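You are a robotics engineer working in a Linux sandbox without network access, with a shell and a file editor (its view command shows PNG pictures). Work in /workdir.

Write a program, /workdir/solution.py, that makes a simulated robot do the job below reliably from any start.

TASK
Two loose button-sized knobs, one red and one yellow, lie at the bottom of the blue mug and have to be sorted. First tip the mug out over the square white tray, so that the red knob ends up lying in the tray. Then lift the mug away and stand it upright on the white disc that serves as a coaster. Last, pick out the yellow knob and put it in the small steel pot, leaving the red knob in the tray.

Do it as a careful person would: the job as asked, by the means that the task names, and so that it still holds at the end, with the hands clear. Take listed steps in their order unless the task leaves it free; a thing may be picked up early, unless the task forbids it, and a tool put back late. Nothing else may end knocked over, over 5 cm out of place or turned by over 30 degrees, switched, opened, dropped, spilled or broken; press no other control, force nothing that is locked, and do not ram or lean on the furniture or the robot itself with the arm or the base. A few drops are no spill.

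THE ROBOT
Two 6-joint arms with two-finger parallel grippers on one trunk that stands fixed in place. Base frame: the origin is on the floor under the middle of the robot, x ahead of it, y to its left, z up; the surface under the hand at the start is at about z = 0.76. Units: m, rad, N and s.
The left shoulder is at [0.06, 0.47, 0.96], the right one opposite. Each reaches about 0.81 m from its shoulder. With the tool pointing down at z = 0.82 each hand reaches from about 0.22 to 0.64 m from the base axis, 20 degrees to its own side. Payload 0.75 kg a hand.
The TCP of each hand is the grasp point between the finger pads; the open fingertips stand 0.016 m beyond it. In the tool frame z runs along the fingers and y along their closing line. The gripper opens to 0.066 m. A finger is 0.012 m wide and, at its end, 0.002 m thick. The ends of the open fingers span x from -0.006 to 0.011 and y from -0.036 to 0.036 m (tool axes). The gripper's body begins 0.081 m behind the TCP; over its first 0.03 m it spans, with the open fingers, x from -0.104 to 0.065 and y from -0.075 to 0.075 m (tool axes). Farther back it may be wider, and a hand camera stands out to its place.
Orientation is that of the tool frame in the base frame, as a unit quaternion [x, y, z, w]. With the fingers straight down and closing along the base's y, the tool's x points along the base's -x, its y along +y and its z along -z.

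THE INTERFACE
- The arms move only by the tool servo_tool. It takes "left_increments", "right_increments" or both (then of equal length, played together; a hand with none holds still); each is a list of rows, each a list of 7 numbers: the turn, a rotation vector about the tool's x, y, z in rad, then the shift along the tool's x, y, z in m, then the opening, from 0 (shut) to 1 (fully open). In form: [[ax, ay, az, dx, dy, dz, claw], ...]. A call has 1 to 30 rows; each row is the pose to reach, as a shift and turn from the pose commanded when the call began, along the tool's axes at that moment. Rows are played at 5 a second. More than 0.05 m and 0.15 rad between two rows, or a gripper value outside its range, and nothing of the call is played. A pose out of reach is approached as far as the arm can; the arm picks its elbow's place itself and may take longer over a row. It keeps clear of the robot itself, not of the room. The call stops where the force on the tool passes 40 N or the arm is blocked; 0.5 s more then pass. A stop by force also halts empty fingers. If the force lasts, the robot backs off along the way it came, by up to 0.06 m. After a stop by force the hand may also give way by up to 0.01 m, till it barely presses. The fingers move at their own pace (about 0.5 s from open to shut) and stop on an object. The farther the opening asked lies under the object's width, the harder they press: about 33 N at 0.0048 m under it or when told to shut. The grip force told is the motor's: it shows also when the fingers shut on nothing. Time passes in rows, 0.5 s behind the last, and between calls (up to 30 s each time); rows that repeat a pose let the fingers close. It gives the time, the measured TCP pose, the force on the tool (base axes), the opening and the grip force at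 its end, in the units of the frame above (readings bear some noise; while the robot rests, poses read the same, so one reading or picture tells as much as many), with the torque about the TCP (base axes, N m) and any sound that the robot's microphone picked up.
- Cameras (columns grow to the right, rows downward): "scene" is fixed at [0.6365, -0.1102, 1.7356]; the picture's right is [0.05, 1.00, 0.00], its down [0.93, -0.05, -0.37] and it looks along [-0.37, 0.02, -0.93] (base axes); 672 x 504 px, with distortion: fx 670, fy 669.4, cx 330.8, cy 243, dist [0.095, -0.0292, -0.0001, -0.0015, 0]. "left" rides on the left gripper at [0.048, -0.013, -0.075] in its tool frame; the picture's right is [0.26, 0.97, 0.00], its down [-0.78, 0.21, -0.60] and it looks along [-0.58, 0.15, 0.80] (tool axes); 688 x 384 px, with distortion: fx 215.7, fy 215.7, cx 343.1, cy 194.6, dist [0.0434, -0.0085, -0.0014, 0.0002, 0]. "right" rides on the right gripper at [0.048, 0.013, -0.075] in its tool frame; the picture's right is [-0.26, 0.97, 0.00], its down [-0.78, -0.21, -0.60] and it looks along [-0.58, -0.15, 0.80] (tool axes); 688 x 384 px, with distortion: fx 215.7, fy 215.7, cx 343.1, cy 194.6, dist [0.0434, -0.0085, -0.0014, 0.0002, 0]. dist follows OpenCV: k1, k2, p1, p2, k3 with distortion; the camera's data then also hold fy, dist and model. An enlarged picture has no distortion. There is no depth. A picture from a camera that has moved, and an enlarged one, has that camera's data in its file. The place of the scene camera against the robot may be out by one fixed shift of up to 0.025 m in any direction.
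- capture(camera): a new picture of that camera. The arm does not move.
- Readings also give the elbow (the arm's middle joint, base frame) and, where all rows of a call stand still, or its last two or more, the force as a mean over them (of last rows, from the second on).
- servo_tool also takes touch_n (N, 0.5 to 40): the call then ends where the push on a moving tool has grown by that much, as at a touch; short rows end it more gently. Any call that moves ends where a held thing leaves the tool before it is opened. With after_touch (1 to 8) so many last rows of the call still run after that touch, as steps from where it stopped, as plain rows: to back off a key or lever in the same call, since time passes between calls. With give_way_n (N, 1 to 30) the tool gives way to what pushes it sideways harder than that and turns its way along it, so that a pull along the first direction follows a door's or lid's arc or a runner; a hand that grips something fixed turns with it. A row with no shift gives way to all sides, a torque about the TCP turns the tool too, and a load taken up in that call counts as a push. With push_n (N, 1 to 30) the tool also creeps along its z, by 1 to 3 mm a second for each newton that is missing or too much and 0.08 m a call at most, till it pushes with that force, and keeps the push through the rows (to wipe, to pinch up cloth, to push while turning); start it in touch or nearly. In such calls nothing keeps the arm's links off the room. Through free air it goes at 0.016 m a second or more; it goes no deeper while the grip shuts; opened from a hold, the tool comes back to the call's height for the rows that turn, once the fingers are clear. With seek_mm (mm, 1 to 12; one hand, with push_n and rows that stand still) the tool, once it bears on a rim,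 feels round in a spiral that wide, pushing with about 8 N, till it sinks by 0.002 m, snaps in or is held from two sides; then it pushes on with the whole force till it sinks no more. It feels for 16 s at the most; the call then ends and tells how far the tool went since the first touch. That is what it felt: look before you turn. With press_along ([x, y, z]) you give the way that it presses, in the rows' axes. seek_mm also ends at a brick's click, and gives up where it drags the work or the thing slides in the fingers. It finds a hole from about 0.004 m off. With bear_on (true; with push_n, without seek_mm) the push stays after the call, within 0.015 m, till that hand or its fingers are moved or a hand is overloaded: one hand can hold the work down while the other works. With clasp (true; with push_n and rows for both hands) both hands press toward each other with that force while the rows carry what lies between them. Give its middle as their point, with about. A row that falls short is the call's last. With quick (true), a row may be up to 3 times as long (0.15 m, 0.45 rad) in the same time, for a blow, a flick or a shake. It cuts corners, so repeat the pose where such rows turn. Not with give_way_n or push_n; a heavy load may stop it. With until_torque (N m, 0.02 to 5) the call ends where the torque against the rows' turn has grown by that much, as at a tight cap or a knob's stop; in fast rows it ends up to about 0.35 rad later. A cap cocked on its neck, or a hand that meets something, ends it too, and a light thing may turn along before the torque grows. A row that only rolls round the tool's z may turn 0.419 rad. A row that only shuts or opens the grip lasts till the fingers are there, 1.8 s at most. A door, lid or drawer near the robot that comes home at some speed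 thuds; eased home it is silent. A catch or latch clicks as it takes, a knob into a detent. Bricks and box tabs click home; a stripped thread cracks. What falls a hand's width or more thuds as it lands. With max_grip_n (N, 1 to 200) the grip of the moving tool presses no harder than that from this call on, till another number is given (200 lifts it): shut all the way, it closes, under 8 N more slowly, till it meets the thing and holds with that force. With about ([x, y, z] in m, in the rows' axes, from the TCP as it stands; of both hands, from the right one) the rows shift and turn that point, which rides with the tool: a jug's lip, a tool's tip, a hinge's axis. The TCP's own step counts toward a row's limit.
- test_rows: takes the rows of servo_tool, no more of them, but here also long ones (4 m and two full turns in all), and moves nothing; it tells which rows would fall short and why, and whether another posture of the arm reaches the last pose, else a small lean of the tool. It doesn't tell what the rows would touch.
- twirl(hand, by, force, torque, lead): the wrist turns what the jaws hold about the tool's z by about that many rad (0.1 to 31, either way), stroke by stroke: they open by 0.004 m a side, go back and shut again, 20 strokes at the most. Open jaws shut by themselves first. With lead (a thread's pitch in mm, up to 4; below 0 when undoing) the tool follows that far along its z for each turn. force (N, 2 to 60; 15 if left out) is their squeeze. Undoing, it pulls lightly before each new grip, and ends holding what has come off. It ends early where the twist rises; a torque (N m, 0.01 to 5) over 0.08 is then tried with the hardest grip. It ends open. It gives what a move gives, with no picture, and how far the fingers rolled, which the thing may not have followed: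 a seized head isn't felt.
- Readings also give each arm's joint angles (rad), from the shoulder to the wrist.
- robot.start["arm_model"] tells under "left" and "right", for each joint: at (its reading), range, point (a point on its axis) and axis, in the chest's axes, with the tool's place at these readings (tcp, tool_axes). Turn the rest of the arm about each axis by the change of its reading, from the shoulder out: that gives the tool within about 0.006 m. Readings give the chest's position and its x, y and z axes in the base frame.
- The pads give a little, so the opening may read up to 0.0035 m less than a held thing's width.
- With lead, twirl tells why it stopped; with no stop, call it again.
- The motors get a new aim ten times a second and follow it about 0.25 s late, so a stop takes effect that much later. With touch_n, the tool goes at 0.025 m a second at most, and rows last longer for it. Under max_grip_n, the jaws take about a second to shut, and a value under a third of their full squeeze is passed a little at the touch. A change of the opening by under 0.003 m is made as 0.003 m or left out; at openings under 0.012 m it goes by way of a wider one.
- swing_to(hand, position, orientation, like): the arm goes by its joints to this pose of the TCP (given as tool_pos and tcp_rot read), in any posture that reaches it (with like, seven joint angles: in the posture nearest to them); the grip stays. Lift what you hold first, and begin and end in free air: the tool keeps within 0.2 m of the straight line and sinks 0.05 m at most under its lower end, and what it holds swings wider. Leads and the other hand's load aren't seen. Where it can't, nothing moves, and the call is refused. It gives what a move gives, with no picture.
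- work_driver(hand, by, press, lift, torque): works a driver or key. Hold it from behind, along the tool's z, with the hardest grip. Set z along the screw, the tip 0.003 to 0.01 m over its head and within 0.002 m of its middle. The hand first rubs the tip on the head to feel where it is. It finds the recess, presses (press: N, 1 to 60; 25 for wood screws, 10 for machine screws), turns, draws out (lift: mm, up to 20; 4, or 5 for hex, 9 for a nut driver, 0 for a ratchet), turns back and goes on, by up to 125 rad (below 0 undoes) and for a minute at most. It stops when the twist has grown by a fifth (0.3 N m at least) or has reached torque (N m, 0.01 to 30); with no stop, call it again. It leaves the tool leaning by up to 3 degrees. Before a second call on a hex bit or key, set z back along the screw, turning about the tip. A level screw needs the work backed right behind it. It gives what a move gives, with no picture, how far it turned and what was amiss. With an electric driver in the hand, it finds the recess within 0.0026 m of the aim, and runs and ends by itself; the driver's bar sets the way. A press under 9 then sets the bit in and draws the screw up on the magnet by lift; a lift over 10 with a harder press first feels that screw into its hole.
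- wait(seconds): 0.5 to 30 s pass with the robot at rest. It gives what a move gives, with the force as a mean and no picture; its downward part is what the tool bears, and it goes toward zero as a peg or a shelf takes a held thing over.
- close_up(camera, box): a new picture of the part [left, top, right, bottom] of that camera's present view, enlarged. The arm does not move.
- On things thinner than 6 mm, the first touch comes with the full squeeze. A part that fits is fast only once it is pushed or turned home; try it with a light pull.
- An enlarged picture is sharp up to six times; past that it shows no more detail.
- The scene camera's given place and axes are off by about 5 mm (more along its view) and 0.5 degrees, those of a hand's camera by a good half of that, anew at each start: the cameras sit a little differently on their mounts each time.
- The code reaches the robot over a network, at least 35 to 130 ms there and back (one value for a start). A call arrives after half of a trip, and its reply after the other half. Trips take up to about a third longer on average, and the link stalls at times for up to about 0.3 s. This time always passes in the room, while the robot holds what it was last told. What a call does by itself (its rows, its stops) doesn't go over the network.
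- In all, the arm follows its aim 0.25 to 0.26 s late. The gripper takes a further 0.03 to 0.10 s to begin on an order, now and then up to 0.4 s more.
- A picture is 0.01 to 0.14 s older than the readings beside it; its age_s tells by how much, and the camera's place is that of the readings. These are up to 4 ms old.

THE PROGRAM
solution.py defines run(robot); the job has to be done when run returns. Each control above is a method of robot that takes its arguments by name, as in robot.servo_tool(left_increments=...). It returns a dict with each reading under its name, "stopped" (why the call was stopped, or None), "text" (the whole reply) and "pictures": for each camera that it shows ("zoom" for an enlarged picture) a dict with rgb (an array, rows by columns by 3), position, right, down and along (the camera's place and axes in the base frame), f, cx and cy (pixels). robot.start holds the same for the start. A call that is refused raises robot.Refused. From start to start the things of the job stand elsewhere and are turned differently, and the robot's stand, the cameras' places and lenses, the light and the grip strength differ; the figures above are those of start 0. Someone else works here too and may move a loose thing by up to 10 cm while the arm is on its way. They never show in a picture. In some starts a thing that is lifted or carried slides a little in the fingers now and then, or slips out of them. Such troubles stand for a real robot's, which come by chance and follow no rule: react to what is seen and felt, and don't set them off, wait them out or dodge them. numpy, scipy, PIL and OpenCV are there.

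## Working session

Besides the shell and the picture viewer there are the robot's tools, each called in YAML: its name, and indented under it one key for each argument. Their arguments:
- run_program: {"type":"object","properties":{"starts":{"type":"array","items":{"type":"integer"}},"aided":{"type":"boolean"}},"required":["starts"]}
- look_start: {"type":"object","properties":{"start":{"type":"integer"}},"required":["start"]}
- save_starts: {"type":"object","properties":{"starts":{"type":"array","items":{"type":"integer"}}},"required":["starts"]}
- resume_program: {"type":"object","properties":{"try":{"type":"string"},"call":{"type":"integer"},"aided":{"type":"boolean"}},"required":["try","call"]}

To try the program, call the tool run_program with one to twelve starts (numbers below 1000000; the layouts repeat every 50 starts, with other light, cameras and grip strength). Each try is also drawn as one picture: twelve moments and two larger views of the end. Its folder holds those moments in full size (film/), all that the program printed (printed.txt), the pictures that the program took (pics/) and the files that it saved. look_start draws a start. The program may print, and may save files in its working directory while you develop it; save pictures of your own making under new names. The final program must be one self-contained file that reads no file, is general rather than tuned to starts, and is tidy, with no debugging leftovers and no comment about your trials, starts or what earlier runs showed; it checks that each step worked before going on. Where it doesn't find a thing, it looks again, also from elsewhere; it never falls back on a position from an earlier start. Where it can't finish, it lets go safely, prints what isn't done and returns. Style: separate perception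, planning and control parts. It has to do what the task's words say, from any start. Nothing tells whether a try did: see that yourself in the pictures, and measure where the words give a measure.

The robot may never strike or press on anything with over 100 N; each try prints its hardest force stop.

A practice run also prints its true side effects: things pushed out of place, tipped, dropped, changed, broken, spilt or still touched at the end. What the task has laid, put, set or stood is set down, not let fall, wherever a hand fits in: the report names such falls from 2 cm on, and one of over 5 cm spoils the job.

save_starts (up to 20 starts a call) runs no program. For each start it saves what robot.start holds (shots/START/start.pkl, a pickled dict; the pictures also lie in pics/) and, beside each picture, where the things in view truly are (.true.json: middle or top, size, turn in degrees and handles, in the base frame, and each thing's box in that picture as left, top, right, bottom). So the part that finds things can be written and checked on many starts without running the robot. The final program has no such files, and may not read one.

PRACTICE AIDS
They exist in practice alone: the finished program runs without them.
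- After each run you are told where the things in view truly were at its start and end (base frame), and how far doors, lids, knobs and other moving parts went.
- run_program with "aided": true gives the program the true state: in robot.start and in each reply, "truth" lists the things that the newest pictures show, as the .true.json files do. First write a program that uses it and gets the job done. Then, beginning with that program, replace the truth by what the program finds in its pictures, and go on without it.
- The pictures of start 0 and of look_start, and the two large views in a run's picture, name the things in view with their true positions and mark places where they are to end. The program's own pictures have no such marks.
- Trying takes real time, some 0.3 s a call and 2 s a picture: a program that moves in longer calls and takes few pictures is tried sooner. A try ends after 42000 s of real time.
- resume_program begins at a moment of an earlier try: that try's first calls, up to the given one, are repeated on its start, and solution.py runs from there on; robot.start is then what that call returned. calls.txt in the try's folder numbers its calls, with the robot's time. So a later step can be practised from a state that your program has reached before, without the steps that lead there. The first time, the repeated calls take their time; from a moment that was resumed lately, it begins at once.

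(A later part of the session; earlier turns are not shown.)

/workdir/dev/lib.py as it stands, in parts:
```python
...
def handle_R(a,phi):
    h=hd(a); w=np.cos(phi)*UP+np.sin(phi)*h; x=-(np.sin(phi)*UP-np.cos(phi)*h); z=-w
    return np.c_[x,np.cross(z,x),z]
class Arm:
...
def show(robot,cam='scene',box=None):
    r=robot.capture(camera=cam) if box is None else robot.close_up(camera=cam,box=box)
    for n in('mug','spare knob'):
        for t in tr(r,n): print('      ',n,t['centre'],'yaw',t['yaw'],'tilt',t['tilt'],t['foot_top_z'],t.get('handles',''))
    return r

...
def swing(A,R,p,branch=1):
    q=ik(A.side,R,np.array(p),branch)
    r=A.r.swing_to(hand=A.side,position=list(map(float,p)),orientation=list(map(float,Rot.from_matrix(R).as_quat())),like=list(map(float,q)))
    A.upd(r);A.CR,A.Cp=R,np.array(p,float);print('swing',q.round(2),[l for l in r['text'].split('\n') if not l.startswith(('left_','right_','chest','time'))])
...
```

```bash
cd /workdir
mkdir -p dev/src; cat > dev/src/a_base.py <<'E'
"""Tip two knobs out of a mug into a tray, stand the mug on a disc, put the yellow knob in a pot.

The parts, in order: geometry, perception, planning, control, and the steps of the job.
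Units are metres, radians and newtons. A pose is a 4 x 4 matrix in the base frame.
"""
import itertools
from collections import namedtuple

import cv2
import numpy as np
from scipy.spatial.transform import Rotation

# ======================================================================================
# Geometry: the things, poses and the arm
# ======================================================================================

TABLE = 0.76
TRAY_HALF, TRAY_HEIGHT, TRAY_FLOOR, TRAY_INNER = 0.12, 0.03, 0.003, 0.114
DISC_RADIUS, DISC_HEIGHT = 0.06, 0.001
POT_RADIUS, POT_HEIGHT, POT_FLOOR = 0.047, 0.085, 0.007
MUG_RADIUS, MUG_HEIGHT, MUG_WALL = 0.039, 0.095, 0.004
KNOB_RADIUS, KNOB_TOP_RADIUS, KNOB_HEIGHT = 0.01, 0.008, 0.016
# Middle line of the handle in the mug's frame: x toward the handle, z up from the foot.
HANDLE = np.array([[0.043, 0, 0.0775], [0.0495, 0, 0.0804], [0.0595, 0, 0.0763], [0.067, 0, 0.0662],
                   [0.069, 0, 0.054], [0.065, 0, 0.040], [0.056, 0, 0.0256], [0.0446, 0, 0.0166]])

FULL_OPENING = 0.066
UPPER_ARM, ELBOW_KINK, FOREARM, HAND_LENGTH = np.hypot(0.3, 0.06), np.arctan2(0.06, 0.3), 0.3, 0.2
SHOULDER = {"left": np.array([0.06, 0.47, 0.96]), "right": np.array([0.06, -0.47, 0.96])}
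# The left arm counts its waist and both rolls the other way round.
JOINT_SIGNS = {"left": np.array([-1, 1, 1, -1, 1, -1]), "right": np.ones(6)}
TOOL_IN_WRIST = np.array([[0.0, 0, 1], [0, 1, 0], [-1, 0, 0]])

X, Y, Z = np.eye(3)


def unit(v):
    return v / np.maximum(np.linalg.norm(v, axis=-1, keepdims=True), 1e-12)


def wrap(angle):
    return (angle + np.pi) % (2 * np.pi) - np.pi


def heading(angle):
    return np.array([np.cos(angle), np.sin(angle), 0.0])


def bearing(v):
    return np.arctan2(v[1], v[0])


def turn(rotation_vector):
    return cv2.Rodrigues(np.asarray(rotation_vector, float))[0]


def turn_vector(matrix):
    return Rotation.from_matrix(matrix).as_rotvec()


def pose(rotation=None, position=(0, 0, 0)):
    result = np.eye(4)
    if rotation is not None:
        result[:3, :3] = rotation
    result[:3, 3] = position
    return result


def upright(position, yaw=0.0):
    return pose(turn(Z * yaw), position)


def inverse(p):
    return pose(p[:3, :3].T, -p[:3, :3].T @ p[:3, 3])


def apply(p, points):
    return points @ p[:3, :3].T + p[:3, 3]


def shifted(p, shift):
    return pose(p[:3, :3], p[:3, 3] + shift)


def nudged(p, twist):
    """The pose turned about its own origin and shifted, both along the outer axes."""
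    return pose(turn(twist[:3]) @ p[:3, :3], p[:3, 3] + twist[3:])


def twist_between(a, b):
    return np.r_[turn_vector(b[:3, :3] @ a[:3, :3].T), b[:3, 3] - a[:3, 3]]


def between(a, b, step=0.02, angle=0.1):
    """Poses along the straight way from a (left out) to b."""
    twist = twist_between(a, b)
    count = int(max(1, np.ceil(np.linalg.norm(twist[3:]) / step), np.ceil(np.linalg.norm(twist[:3]) / angle)))
    return [nudged(a, twist * k / count) for k in range(1, count + 1)]


def pointing(azimuth, lean):
    """Tool axes for fingers that lean from straight down toward an azimuth, hand camera trailing."""
    return turn(Z * azimuth) @ turn(Y * (np.pi - lean))


def arm_chain(side, joints):
    """The elbow, the wrist and the tool's pose at these joint angles."""
    q = joints * JOINT_SIGNS[side]
    waist = turn(Z * q[0])
    elbow = SHOULDER[side] + UPPER_ARM * (waist @ turn(Y * (q[1] + ELBOW_KINK)))[:, 2]
    forearm = waist @ turn(Y * (q[1] + q[2] - np.pi / 2))
    wrist = elbow + FOREARM * forearm[:, 0]
    axes = forearm @ turn(X * q[3]) @ turn(Y * q[4]) @ turn(X * q[5]) @ TOOL_IN_WRIST
    return elbow, wrist, pose(axes, wrist + HAND_LENGTH * axes[:, 2])


def tool_at(side, joints):
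    return arm_chain(side, joints)[2]


def postures(side, tool):
    """The joint angles, elbow up, that reach a tool pose: none, or one for each bend of the wrist."""
    reach = tool[:3, 3] - HAND_LENGTH * tool[:3, 2] - SHOULDER[side]
    cosine = (reach @ reach - UPPER_ARM ** 2 - FOREARM ** 2) / (2 * UPPER_ARM * FOREARM)
    if abs(cosine) > 1:
        return []
    bend, waist = np.arccos(cosine), bearing(reach)
    lean = np.arctan2(np.hypot(*reach[:2]), reach[2]) - np.arctan2(FOREARM * np.sin(bend), UPPER_ARM + FOREARM * cosine)
    w = (turn(Z * waist) @ turn(Y * (lean + bend - np.pi / 2))).T @ tool[:3, :3] @ TOOL_IN_WRIST.T
    return [JOINT_SIGNS[side] * [waist, lean - ELBOW_KINK, bend + ELBOW_KINK, np.arctan2(s * w[1, 0], -s * w[2, 0]),
                                 s * np.arccos(np.clip(w[0, 0], -1, 1)), np.arctan2(s * w[0, 1], s * w[0, 2])]
            for s in (1, -1)]


def ring(radius, height, count):
    """Points of a level circle, anticlockwise, and their tangents."""
    angles = np.arange(count) * 2 * np.pi / count
    outward = np.c_[np.cos(angles), np.sin(angles), np.zeros(count)]
    return radius * outward + height * Z, np.cross(Z, outward)


class Failure(Exception):
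    """A step can't be carried out."""

E
cat > dev/src/b_view.py <<'E'

# ======================================================================================
# Perception: pictures, outlines of the things, and a filter that also calibrates the arms
# ======================================================================================

# Kinds of edge, each named after what lies on its inner side. LINE is an edge of either sense.
LIGHT, BLUE, DARK, LINE = range(4)
# Cross-sections of a finger: place along the tool's z, half width, thickness.
FINGER = [(0.016, 0.005, 0.002), (-0.01, 0.011, 0.010), (-0.036, 0.019, 0.019), (-0.048, 0.028, 0.022)]

Reading = namedtuple("Reading", "side joints tool width")
Outline = namedtuple("Outline", "points tangents kinds")


def finger_corners(width, sign, sections=FINGER, margin=0.0):
    return np.array([[x, sign * (width / 2 + y), z + margin] for z, half, thick in sections
                     for x in (-half - margin, half + margin) for y in (-margin, thick + margin)])


class View:
    """One picture, freed of distortion. `reading` is that of the arm that carries the camera."""

    def __init__(self, picture, reading=None):
        self.reading = reading
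        self.focal = np.array([picture["f"], picture.get("fy", picture["f"])])
        self.centre = np.array([picture["cx"], picture["cy"]])
        axes = np.c_[picture["right"], picture["down"], picture["along"]]
        self.camera = pose(Rotation.from_matrix(axes).as_matrix(), picture["position"])
        rgb = picture["rgb"]
        self.size = np.array(rgb.shape[1::-1])
        self.clear = np.ones(rgb.shape[:2], np.uint8)
        if "dist" in picture:
            lens = np.array([[self.focal[0], 0, self.centre[0]], [0, self.focal[1], self.centre[1]], [0, 0, 1]])
            maps = cv2.initUndistortRectifyMap(lens, np.array(picture["dist"]), None, lens, rgb.shape[1::-1], cv2.CV_32FC1)
            rgb = cv2.remap(rgb, *maps, cv2.INTER_CUBIC, borderMode=cv2.BORDER_REPLICATE)
            self.clear = cv2.remap(self.clear, *maps, cv2.INTER_NEAREST)
        self.frame = self.clear.copy()
        self.rgb = cv2.GaussianBlur(rgb.astype(np.float32), (0, 0), 0.7)
        light = self.rgb.mean(axis=2) / 255
        blue = (self.rgb[..., 2] - self.rgb[..., 0]) / (self.rgb.sum(axis=2) + 40)
        self.channels = {LIGHT: light, BLUE: blue, DARK: -light, LINE: np.log(light + 0.08) / 3}
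        if reading is not None:
            for sign in (1, -1):
                for sections in (FINGER[:3], [(-0.048, 0.026, 0.048), (-0.072, 0.026, 0.048)]):
                    self.hide(apply(reading.tool, finger_corners(reading.width, sign, sections, 0.0025)), self.camera)

    def project(self, points, camera):
        local = (points - camera[:3, 3]) @ camera[:3, :3]
        return local[..., :2] / np.maximum(local[..., 2:], 1e-3) * self.focal + self.centre

    def ray(self, pixel, camera):
        return camera[:3, :3] @ np.r_[(pixel - self.centre) / self.focal, 1]

    def on_level(self, pixel, camera, height):
        """Where the ray through a pixel meets a level plane."""
        ray = self.ray(pixel, camera)
        return camera[:3, 3] + ray * (height - camera[2, 3]) / ray[2]

    def hide(self, points, camera):
        """Leave out of all searches what the convex body round these points covers."""
        corners = np.clip(self.project(points, camera), -2e4, 2e4).astype(np.int32)
        cv2.fillConvexPoly(self.clear, cv2.convexHull(corners), 0)

    @staticmethod
    def sample(image, pixels):
        grid = np.clip(pixels, -1e4, 1e4).astype(np.float32).reshape(len(pixels), -1, 2)
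        smooth = cv2.INTER_NEAREST if image.dtype == np.uint8 else cv2.INTER_LINEAR
        return cv2.remap(image, grid[..., 0], grid[..., 1], smooth).reshape(pixels.shape[:-1] + image.shape[2:])

    def normals(self, points, tangents, camera):
        """The pixels of outline points and the outward normals there."""
        pixels = self.project(points, camera)
        along = unit(self.project(points + 1e-4 * tangents, camera) - pixels)
        return pixels, along[..., ::-1] * [-1, 1]

    def edges(self, outline, camera, reach):
        """Search across an outline for its edges: their pixels, normals, which were found, which could be seen."""
        pixels, normals = self.normals(outline.points, outline.tangents, camera)
        steps = np.arange(-reach - 1, reach + 1.01, 0.5)
        probes = pixels[:, None] + steps[:, None] * normals[:, None]
        sideways = (normals[:, ::-1] * [1, -1])[:, None]
        profile, free = np.zeros(probes.shape[:2]), np.zeros(probes.shape[:2], bool)
        for kind in np.unique(outline.kinds):
            rows = outline.kinds == kind
            profile[rows] = np.mean([self.sample(self.channels[kind], probes[rows] + k * sideways[rows])
                                     for k in (-1.5, 0, 1.5)], axis=0)
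            free[rows] = self.sample(self.frame if kind == DARK else self.clear, probes[rows]) > 0
        inner, outer, steps = profile[:, :-4], profile[:, 4:], steps[2:-2]
        drop = (inner - outer) * (free[:, :-4] & free[:, 4:])
        drop[outline.kinds == LINE] = np.abs(drop[outline.kinds == LINE])
        # A white thing's border leads from bright to dark, unlike the shadings within it.
        beyond = np.minimum(outer, np.pad(outer[:, 3:], ((0, 0), (0, 3)), mode="edge"))
        merit = np.where((outline.kinds == LIGHT)[:, None], drop * inner / (np.abs(beyond) + 0.08), drop)
        chosen = (merit * np.exp(-0.5 * (steps / reach) ** 2)).argmax(axis=1)
        peak = (drop * (np.abs(np.arange(len(steps)) - chosen[:, None]) <= 3)).argmax(axis=1).clip(1, len(steps) - 2)
        before, top, after = (drop[np.arange(len(peak)), peak + k] for k in (-1, 0, 1))
        offset = steps[peak] + 0.5 * np.clip(0.5 * (before - after) / np.minimum(before - 2 * top + after, -1e-6), -1, 1)
        middle = free.shape[1] // 2
        visible = free[:, middle - 4] & free[:, middle + 4]
        return pixels + offset[:, None] * normals, normals, visible & (top > 0.035) & (before > 0) & (after > 0), visible


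def outline_of(*parts):
    """Join parts given as (points, tangents, kind). Seen from the camera, outlines run anticlockwise."""
    return Outline(np.vstack([p[0] for p in parts]), np.vstack([np.broadcast_to(p[1], p[0].shape) for p in parts]),
                   np.concatenate([np.full(len(p[0]), p[2]) for p in parts]))


def placed(outline, p):
    return Outline(apply(p, outline.points), outline.tangents @ p[:3, :3].T, outline.kinds)


def flanks(eye, radius, heights, kind):
    """The two straight sides of a standing cylinder as seen from the eye."""
    distance = np.hypot(*eye[:2])
    if distance < 1.3 * radius:
        return []
    spread = np.arccos(radius / distance)
    return [(radius * heading(bearing(eye) + s * spread) + heights[:, None] * Z, s * Z, kind) for s in (1, -1)]


def behind_cylinder(points, eye, radius, height):
    """Which points a standing cylinder hides, or shows itself behind."""
    ray = points - eye
    a, b = (ray[:, :2] ** 2).sum(axis=1) + 1e-12, ray[:, :2] @ eye[:2]
    square = b ** 2 - a * (eye[:2] @ eye[:2] - radius ** 2)
    root = np.sqrt(np.maximum(square, 0))
    levels = eye[2] + ray[:, 2] * np.array([(-b - root) / a, (-b + root) / a])
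    return (square > 0) & (levels.min(axis=0) < height) & (levels.max(axis=0) > 0)


def tray_outline(eye):
    along = np.linspace(-0.104, 0.104, 18)[:, None]
    sides = [heading(k * np.pi / 2) for k in range(4)]
    return outline_of(*[(TRAY_HALF * d + along * np.cross(Z, d) + TRAY_HEIGHT * Z, np.cross(Z, d), LIGHT) for d in sides])


def disc_outline(eye):
    return outline_of((*ring(DISC_RADIUS, DISC_HEIGHT, 32), LIGHT))


def pot_outline(eye):
    floor, tangents = ring(POT_RADIUS - 0.003, POT_FLOOR, 24)
    at_rim = floor + (eye - floor) * (POT_HEIGHT - POT_FLOOR) / (eye[2] - POT_FLOOR)
    shows = np.hypot(*at_rim[:, :2].T) < POT_RADIUS - 0.004
    return outline_of((*ring(POT_RADIUS - 0.0005, POT_HEIGHT, 36), LINE), (floor[shows], tangents[shows], LIGHT))


def mug_body_outline(eye):
    rim, tangents = ring(MUG_RADIUS - MUG_WALL / 2, MUG_HEIGHT, 32)
    parts = flanks(eye, MUG_RADIUS, np.linspace(0.01, 0.088, 9), BLUE)
    if eye[2] > MUG_HEIGHT + 0.015:
        parts.append((rim, tangents, LIGHT))
    else:
        near = (eye - rim)[:, :2] @ eye[:2] < eye[:2] @ eye[:2] - MUG_RADIUS * np.hypot(*eye[:2]) / 2
        parts.append((rim[near] - 0.001 * Z + 0.002 * unit(rim[near] * [1, 1, 0]), -tangents[near], BLUE))
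    foot, tangents = ring(MUG_RADIUS - 0.001, 0.002, 24)
    faces = (unit(foot * [1, 1, 0]) * unit((eye - foot) * [1, 1, 0])).sum(axis=1) > 0.3
    return outline_of(*parts, (foot[faces], tangents[faces], BLUE))


def handle_outline(eye):
    """Both sides of the handle's tube, where the mug's body is not in line with them."""
    middle, tangents = (HANDLE[1:] + HANDLE[:-1]) / 2, unit(np.diff(HANDLE, axis=0))
    middle, tangents = np.vstack([middle, HANDLE[1:-1]]), np.vstack([tangents, unit(HANDLE[2:] - HANDLE[:-2])])
    across = unit(np.cross(tangents, eye - middle))
    half = np.hypot(0.0065 * across[:, 1], 0.0045 * np.hypot(across[:, 0], across[:, 2]))[:, None]
    parts = []
    for s in (1, -1):
        points = middle + s * half * across
        shows = ~behind_cylinder(points, eye, MUG_RADIUS + 0.002, MUG_HEIGHT + 0.002)
        parts.append((points[shows], s * tangents[shows], BLUE))
    return outline_of(*parts)


def mug_outline(eye):
    return Outline(*(np.concatenate(pair) for pair in zip(mug_body_outline(eye), handle_outline(eye))))


def finger_outline(width):
    """The edges of the fingers that border the gap between them, in the tool's frame."""
    parts = []
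    for sign in (1, -1):
        (z0, half0, _), (z1, half1, _) = FINGER[0], FINGER[2]
        a, b = np.array([-half0, sign * width / 2, z0]), np.array([-half1, sign * width / 2, z1])
        parts.append((a + np.linspace(0.05, 0.8, 8)[:, None] * (b - a), sign * unit(b - a), DARK))
    return outline_of(*parts)


OUTLINES = {"tray": tray_outline, "disc": disc_outline, "pot": pot_outline, "mug": mug_outline}
RADII = {"tray": TRAY_HALF, "disc": DISC_RADIUS, "pot": POT_RADIUS, "mug": MUG_RADIUS}
# The part of the table that the arms can work on: x, then y.
WORKSPACE = ((0.2, 0.62), (-0.55, 0.55))


def match(view, camera, outline, shifts, slack):
    """How well an outline fits the picture at each of many shifts, if it may be off by `slack` metres."""
    points = outline.points + shifts[:, None]
    pixels, normals = view.normals(points, outline.tangents, camera)
    distance = np.linalg.norm(points.mean(axis=1) - camera[:3, 3], axis=1)
    across = normals * np.maximum(slack * view.focal[0] / distance, 1.5)[:, None, None]
    scores = np.zeros(points.shape[:2])
    for kind in np.unique(outline.kinds):
        at, step = pixels[:, outline.kinds == kind], across[:, outline.kinds == kind]
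        inner, outer = (view.sample(view.channels[kind], at + s * step) for s in (-1, 1))
        if kind == LIGHT:
            score = np.log((inner + 0.08) / (outer + 0.08)).clip(-0.8, 0.8) / 0.8 * (inner / 0.5).clip(0, 1)
        elif kind == BLUE:
            score = ((inner - outer) / 0.25).clip(-1, 1) * ((inner + 0.02) / 0.12).clip(0, 1)
        else:
            middle = view.sample(view.channels[kind], at)
            score = ((np.abs(middle - inner) + np.abs(middle - outer)) / 0.15).clip(0, 1)
        scores[:, outline.kinds == kind] = score * view.sample(view.clear, at - step) * view.sample(view.clear, at + step)
    return scores.mean(axis=1)


def candidates(view, camera, name, level, count=4):
    """The likeliest places of a thing on the table, best first, as (x, y, yaw)."""
    step, cell = (0.01, 0.14) if name == "tray" else (0.003 if name == "pot" else 0.005, 0.09)
    axis = np.arange(-cell / 2, cell / 2, step)
    shifts = np.array([(x, y, 0) for x in axis for y in axis])
    shape = mug_body_outline if name == "mug" else OUTLINES[name]
    found = []
    for x, y in itertools.product(*(np.arange(low + cell / 2, high + cell / 2, cell) for low, high in WORKSPACE)):
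        for yaw in np.arange(12) * np.pi / 24 if name == "tray" else [0.0]:
            place = upright([x, y, level], yaw)
            scores = match(view, camera, placed(shape(apply(inverse(place), camera[:3, 3])), place), shifts, step)
            found.append((scores.max(), np.r_[shifts[scores.argmax(), :2] + [x, y], yaw]))
    best = []
    for score, place in sorted(found, key=lambda item: -item[0]):
        if score > 0.15 and len(best) < count and all(np.hypot(*(place - other)[:2]) > 0.03 for other in best):
            best.append(place)
    return best


def handle_direction(view, camera, foot):
    """The yaw at which the handle stands out from the mug, or None if it doesn't show."""
    yaws, scores = np.arange(120) * np.pi / 60, []
    for yaw in yaws:
        place = upright(foot, yaw)
        outline = placed(handle_outline(apply(inverse(place), camera[:3, 3])), place)
        shows = len(outline.points)
        scores.append(shows * match(view, camera, outline, np.zeros((1, 3)), 0.004)[0] if shows else 0)
    return yaws[np.argmax(scores)] if max(scores) > 4 else None


def solve(residuals, start, information, prior, scale, free):
    """Robust Gauss-Newton under a Gaussian prior. Only the entries `free` enter the residuals."""
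    state = start.copy()
    for _ in range(3):
        errors = residuals(state)
        slopes = np.zeros((len(errors), len(state)))
        for index in free:
            probe = state.copy()
            probe[index] += 1e-6
            slopes[:, index] = (residuals(probe) - errors) / 1e-6
        weighted = slopes / (1 + (errors / scale) ** 2)[:, None] ** 2 / World.EDGE_NOISE ** 2
        total = information + weighted.T @ slopes
        state -= np.linalg.solve(total, weighted.T @ errors + information @ (state - prior))
    return state, total


class World:
    """A Kalman filter over the things' places and over what the arms and cameras misread.

    Each arm has joint offsets, a shift of its foot, a misplacement of its camera, and a `drift`:
    the rest of its error, which holds only near the posture in which it was seen.
    """

    EDGE_NOISE = 1.5
    DRIFT = np.r_[np.full(3, 0.006), np.full(3, 0.002)]
    UNKNOWN = np.array([0.05, 0.05, 0.5])

    def __init__(self):
        spreads = {"scene": np.r_[np.full(3, 0.01), np.full(3, 0.015)], **{name: self.UNKNOWN for name in OUTLINES}}
        for side in SHOULDER:
            spreads[side, "joints"] = np.array([0.02, 0.015, 0.015, 0.05, 0.035, 0.05])
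            spreads[side, "foot"] = np.full(3, 0.003)
            spreads[side, "mount"] = np.r_[np.full(3, 0.005), np.full(3, 0.0015)]
            spreads[side, "drift"] = self.DRIFT
        ends = np.cumsum([len(s) for s in spreads.values()])
        self.slots = {key: np.arange(end - len(s), end) for (key, s), end in zip(spreads.items(), ends)}
        self.state = np.zeros(ends[-1])
        self.covariance = np.diag(np.concatenate(list(spreads.values())) ** 2)
        self.levels = dict.fromkeys(OUTLINES, TABLE)
        self.known = set()
        self.handle_known = False
        self.seen_from = {side: np.zeros(6) for side in SHOULDER}

    # ---- what the estimate says ----

    def thing(self, name, state=None):
        x, y, yaw = (self.state if state is None else state)[self.slots[name]]
        return upright([x, y, self.levels[name]], yaw)

    def place(self, name):
        return self.thing(name)[:3, 3]

    def drift_share(self, side, joints):
        return np.exp(-(np.linalg.norm(joints - self.seen_from[side]) / 1.0) ** 2)

    def true_tool(self, side, joints, state=None):
        state = self.state if state is None else state
        tool = shifted(tool_at(side, joints + state[self.slots[side, "joints"]]), state[self.slots[side, "foot"]])
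        return nudged(tool, self.drift_share(side, joints) * state[self.slots[side, "drift"]])

    def joints_for(self, side, tool, near):
        """The joint readings, nearest to `near`, at which the tool truly has this pose; None if out of reach."""
        offsets = self.state[self.slots[side, "joints"]]
        joints = near
        for _ in range(2):
            drift = self.drift_share(side, joints) * self.state[self.slots[side, "drift"]]
            options = postures(side, shifted(nudged(tool, -drift), -self.state[self.slots[side, "foot"]]))
            if not options:
                return None
            joints = min((near + wrap(q - offsets - near) for q in options), key=lambda q: np.abs(q - near).sum())
        return joints

    def camera(self, view, state=None):
        state = self.state if state is None else state
        if view.reading is None:
            return nudged(view.camera, state[self.slots["scene"]])
        side, joints, tool, _ = view.reading
        return self.true_tool(side, joints, state) @ nudged(inverse(tool) @ view.camera, state[self.slots[side, "mount"]])

    # ---- changing the estimate ----

    def assume(self, name, place, spread=UNKNOWN):
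        """Put a thing at (x, y, yaw), forgetting all that was known of it."""
        slots = self.slots[name]
        self.state[slots] = place
        self.covariance[slots, :] = self.covariance[:, slots] = 0
        self.covariance[slots, slots] = np.square(spread)
        self.known.add(name)

    def age(self, view):
        """Let the drift fade with the change of posture, and allow that the things have crept."""
        for name in self.known:
            self.covariance[self.slots[name], self.slots[name]] += np.square([0.001, 0.001, 0.008])
        if view.reading is not None:
            side, joints = view.reading[:2]
            slots, share = self.slots[side, "drift"], self.drift_share(side, joints)
            self.state[slots] *= share
            self.covariance[slots, :] *= share
            self.covariance[:, slots] *= share
            self.covariance[slots, slots] += (1.02 - share ** 2) * self.DRIFT ** 2
            self.seen_from[side] = joints

    def outline(self, name, camera, state):
        """A thing's outline in its own frame, without what the mug or the pot hides of it."""
        place = self.thing(name, state)
        shape = mug_body_outline if name == "mug" and not self.handle_known else OUTLINES[name]
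        outline = shape(apply(inverse(place), camera[:3, 3]))
        shows = np.ones(len(outline.points), bool)
        for other, height in (("mug", MUG_HEIGHT), ("pot", POT_HEIGHT)):
            if other != name and other in self.known:
                foot = self.thing(other, state)[:3, 3]
                points, eye = apply(place, outline.points) - foot, camera[:3, 3] - foot
                farther = np.hypot(*(points - eye)[:, :2].T) > np.hypot(*eye[:2]) - RADII[other]
                shows &= ~(farther & behind_cylinder(points, eye, RADII[other] + 0.004, height + 0.004))
        return Outline(*(part[shows] for part in outline))

    def fit(self, view, names, reaches):
        """Fit things to a picture without keeping the result: state, covariance, and each one's support."""
        keys = ["scene"] if view.reading is None else [(view.reading.side, k) for k in ("joints", "foot", "mount", "drift")]
        free = np.concatenate([self.slots[key] for key in keys + list(names)])
        information, state = np.linalg.inv(self.covariance), self.state
        for reach in reaches:
            camera, matches = self.camera(view, state), {}
            for name in names:
                outline = self.outline(name, camera, state)
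                pixels, normals, found, visible = view.edges(placed(outline, self.thing(name, state)), camera, reach)
                matches[name] = outline.points[found], pixels[found], normals[found], visible.sum()

            def errors(trial):
                eye = self.camera(view, trial)
                return [((view.project(apply(self.thing(name, trial), points), eye) - pixels) * normals).sum(axis=1)
                        for name, (points, pixels, normals, _) in matches.items()]

            state, total = solve(lambda trial: np.concatenate(errors(trial)), state, information, self.state, reach / 1.5, free)
        support = {name: ((np.abs(error) < 0.4 * reaches[-1]).sum(), matches[name][3]) for name, error in zip(names, errors(state))}
        return state, np.linalg.inv(total), support

    def reaches(self, view, name, slack):
        """Search widths in pixels, narrowing from `slack` metres."""
        scale = view.focal[0] / np.linalg.norm(self.place(name) - view.camera[:3, 3])
        return np.round(np.geomspace(max(5, slack * scale), max(3, 0.003 * scale), 4))

    def surprise(self, state):
        change = state - self.state
        return change @ np.linalg.solve(self.covariance, change)

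    def try_fit(self, view, name, slack):
        """Keep the fit of one thing if enough of its outline is borne out. Tells whether it was."""
        state, covariance, support = self.fit(view, [name], self.reaches(view, name, slack))
        borne_out, visible = support[name]
        good = borne_out >= max(16, 0.7 * visible) and self.surprise(state) < 25
        if good:
            self.state, self.covariance = state, covariance
        return good

    def plausible(self, name, place):
        """Whether a thing can stand there: only the mug may stand on the tray or the disc."""
        others = [other for other in self.known - {name} if {name, other} not in ({"mug", "tray"}, {"mug", "disc"})]
        return all(np.hypot(*(place[:2] - self.place(other)[:2])) > 0.75 * (RADII[name] + RADII[other]) for other in others)

    def search(self, view, name):
        """Look for a thing all over the table."""
        before = self.state.copy(), self.covariance.copy(), set(self.known), self.handle_known
        for place in candidates(view, self.camera(view), name, self.levels[name]):
            if self.plausible(name, place):
                self.assume(name, place)
                self.handle_known &= name != "mug"
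                if self.try_fit(view, name, 0.015):
                    return True
                self.state, self.covariance, self.known, self.handle_known = before[0].copy(), before[1].copy(), set(before[2]), before[3]
        return False

    def find_handle(self, view):
        """Turn the mug to where its handle shows."""
        yaw = handle_direction(view, self.camera(view), self.place("mug"))
        slot = self.slots["mug"][2]
        if yaw is not None and not (self.handle_known and abs(wrap(yaw - self.state[slot])) < 0.15):
            self.covariance[slot, :] = self.covariance[:, slot] = 0
            self.state[slot], self.covariance[slot, slot] = yaw, 0.1 ** 2
            self.handle_known = True
            self.try_fit(view, "mug", 0.005)
        return yaw is not None

    def observe(self, view, wanted=()):
        """Update from a picture; the `wanted` things are searched for if they aren't where they were.

        Returns the names of what was seen; "handle" counts as a thing of its own.
        """
        self.age(view)
        seen = set()
        for name in ("tray", "disc", "mug", "pot"):
            if name in self.known and self.try_fit(view, name, 0.012) or name in wanted and self.search(view, name):
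                seen.add(name)
        if "mug" in seen and self.find_handle(view):
            seen.add("handle")
        return seen

E
cat > solution.py <<'E'
import sys,pickle; sys.path.insert(0,'/workdir/dev')
from lib import *
def run(robot):
    A=Arm(robot,'right');L=Arm(robot,'left');log=[]
    def shot(a):
        w=robot.wait(seconds=0.5);log.append((a.side,w,robot.capture(camera=a.side)))
    for arm,m in((A,-1),(L,1)):
        swing(arm,handle_R(np.pi+0.26*m*-1,np.radians(10)),[0.26,0.22*m,1.15])
    log.append(('scene',None,robot.capture(camera='scene')))
    shot(A);shot(L)
    swing(L,handle_R(np.pi-0.8,np.radians(0)),[0.3,0.3,1.02]);shot(L)
    swing(A,handle_R(np.pi+0.6,np.radians(0)),[0.33,-0.28,1.02]);shot(A)
    pickle.dump(log,open('log.pkl','wb'))
E
echo ok
```

```text
ok
```

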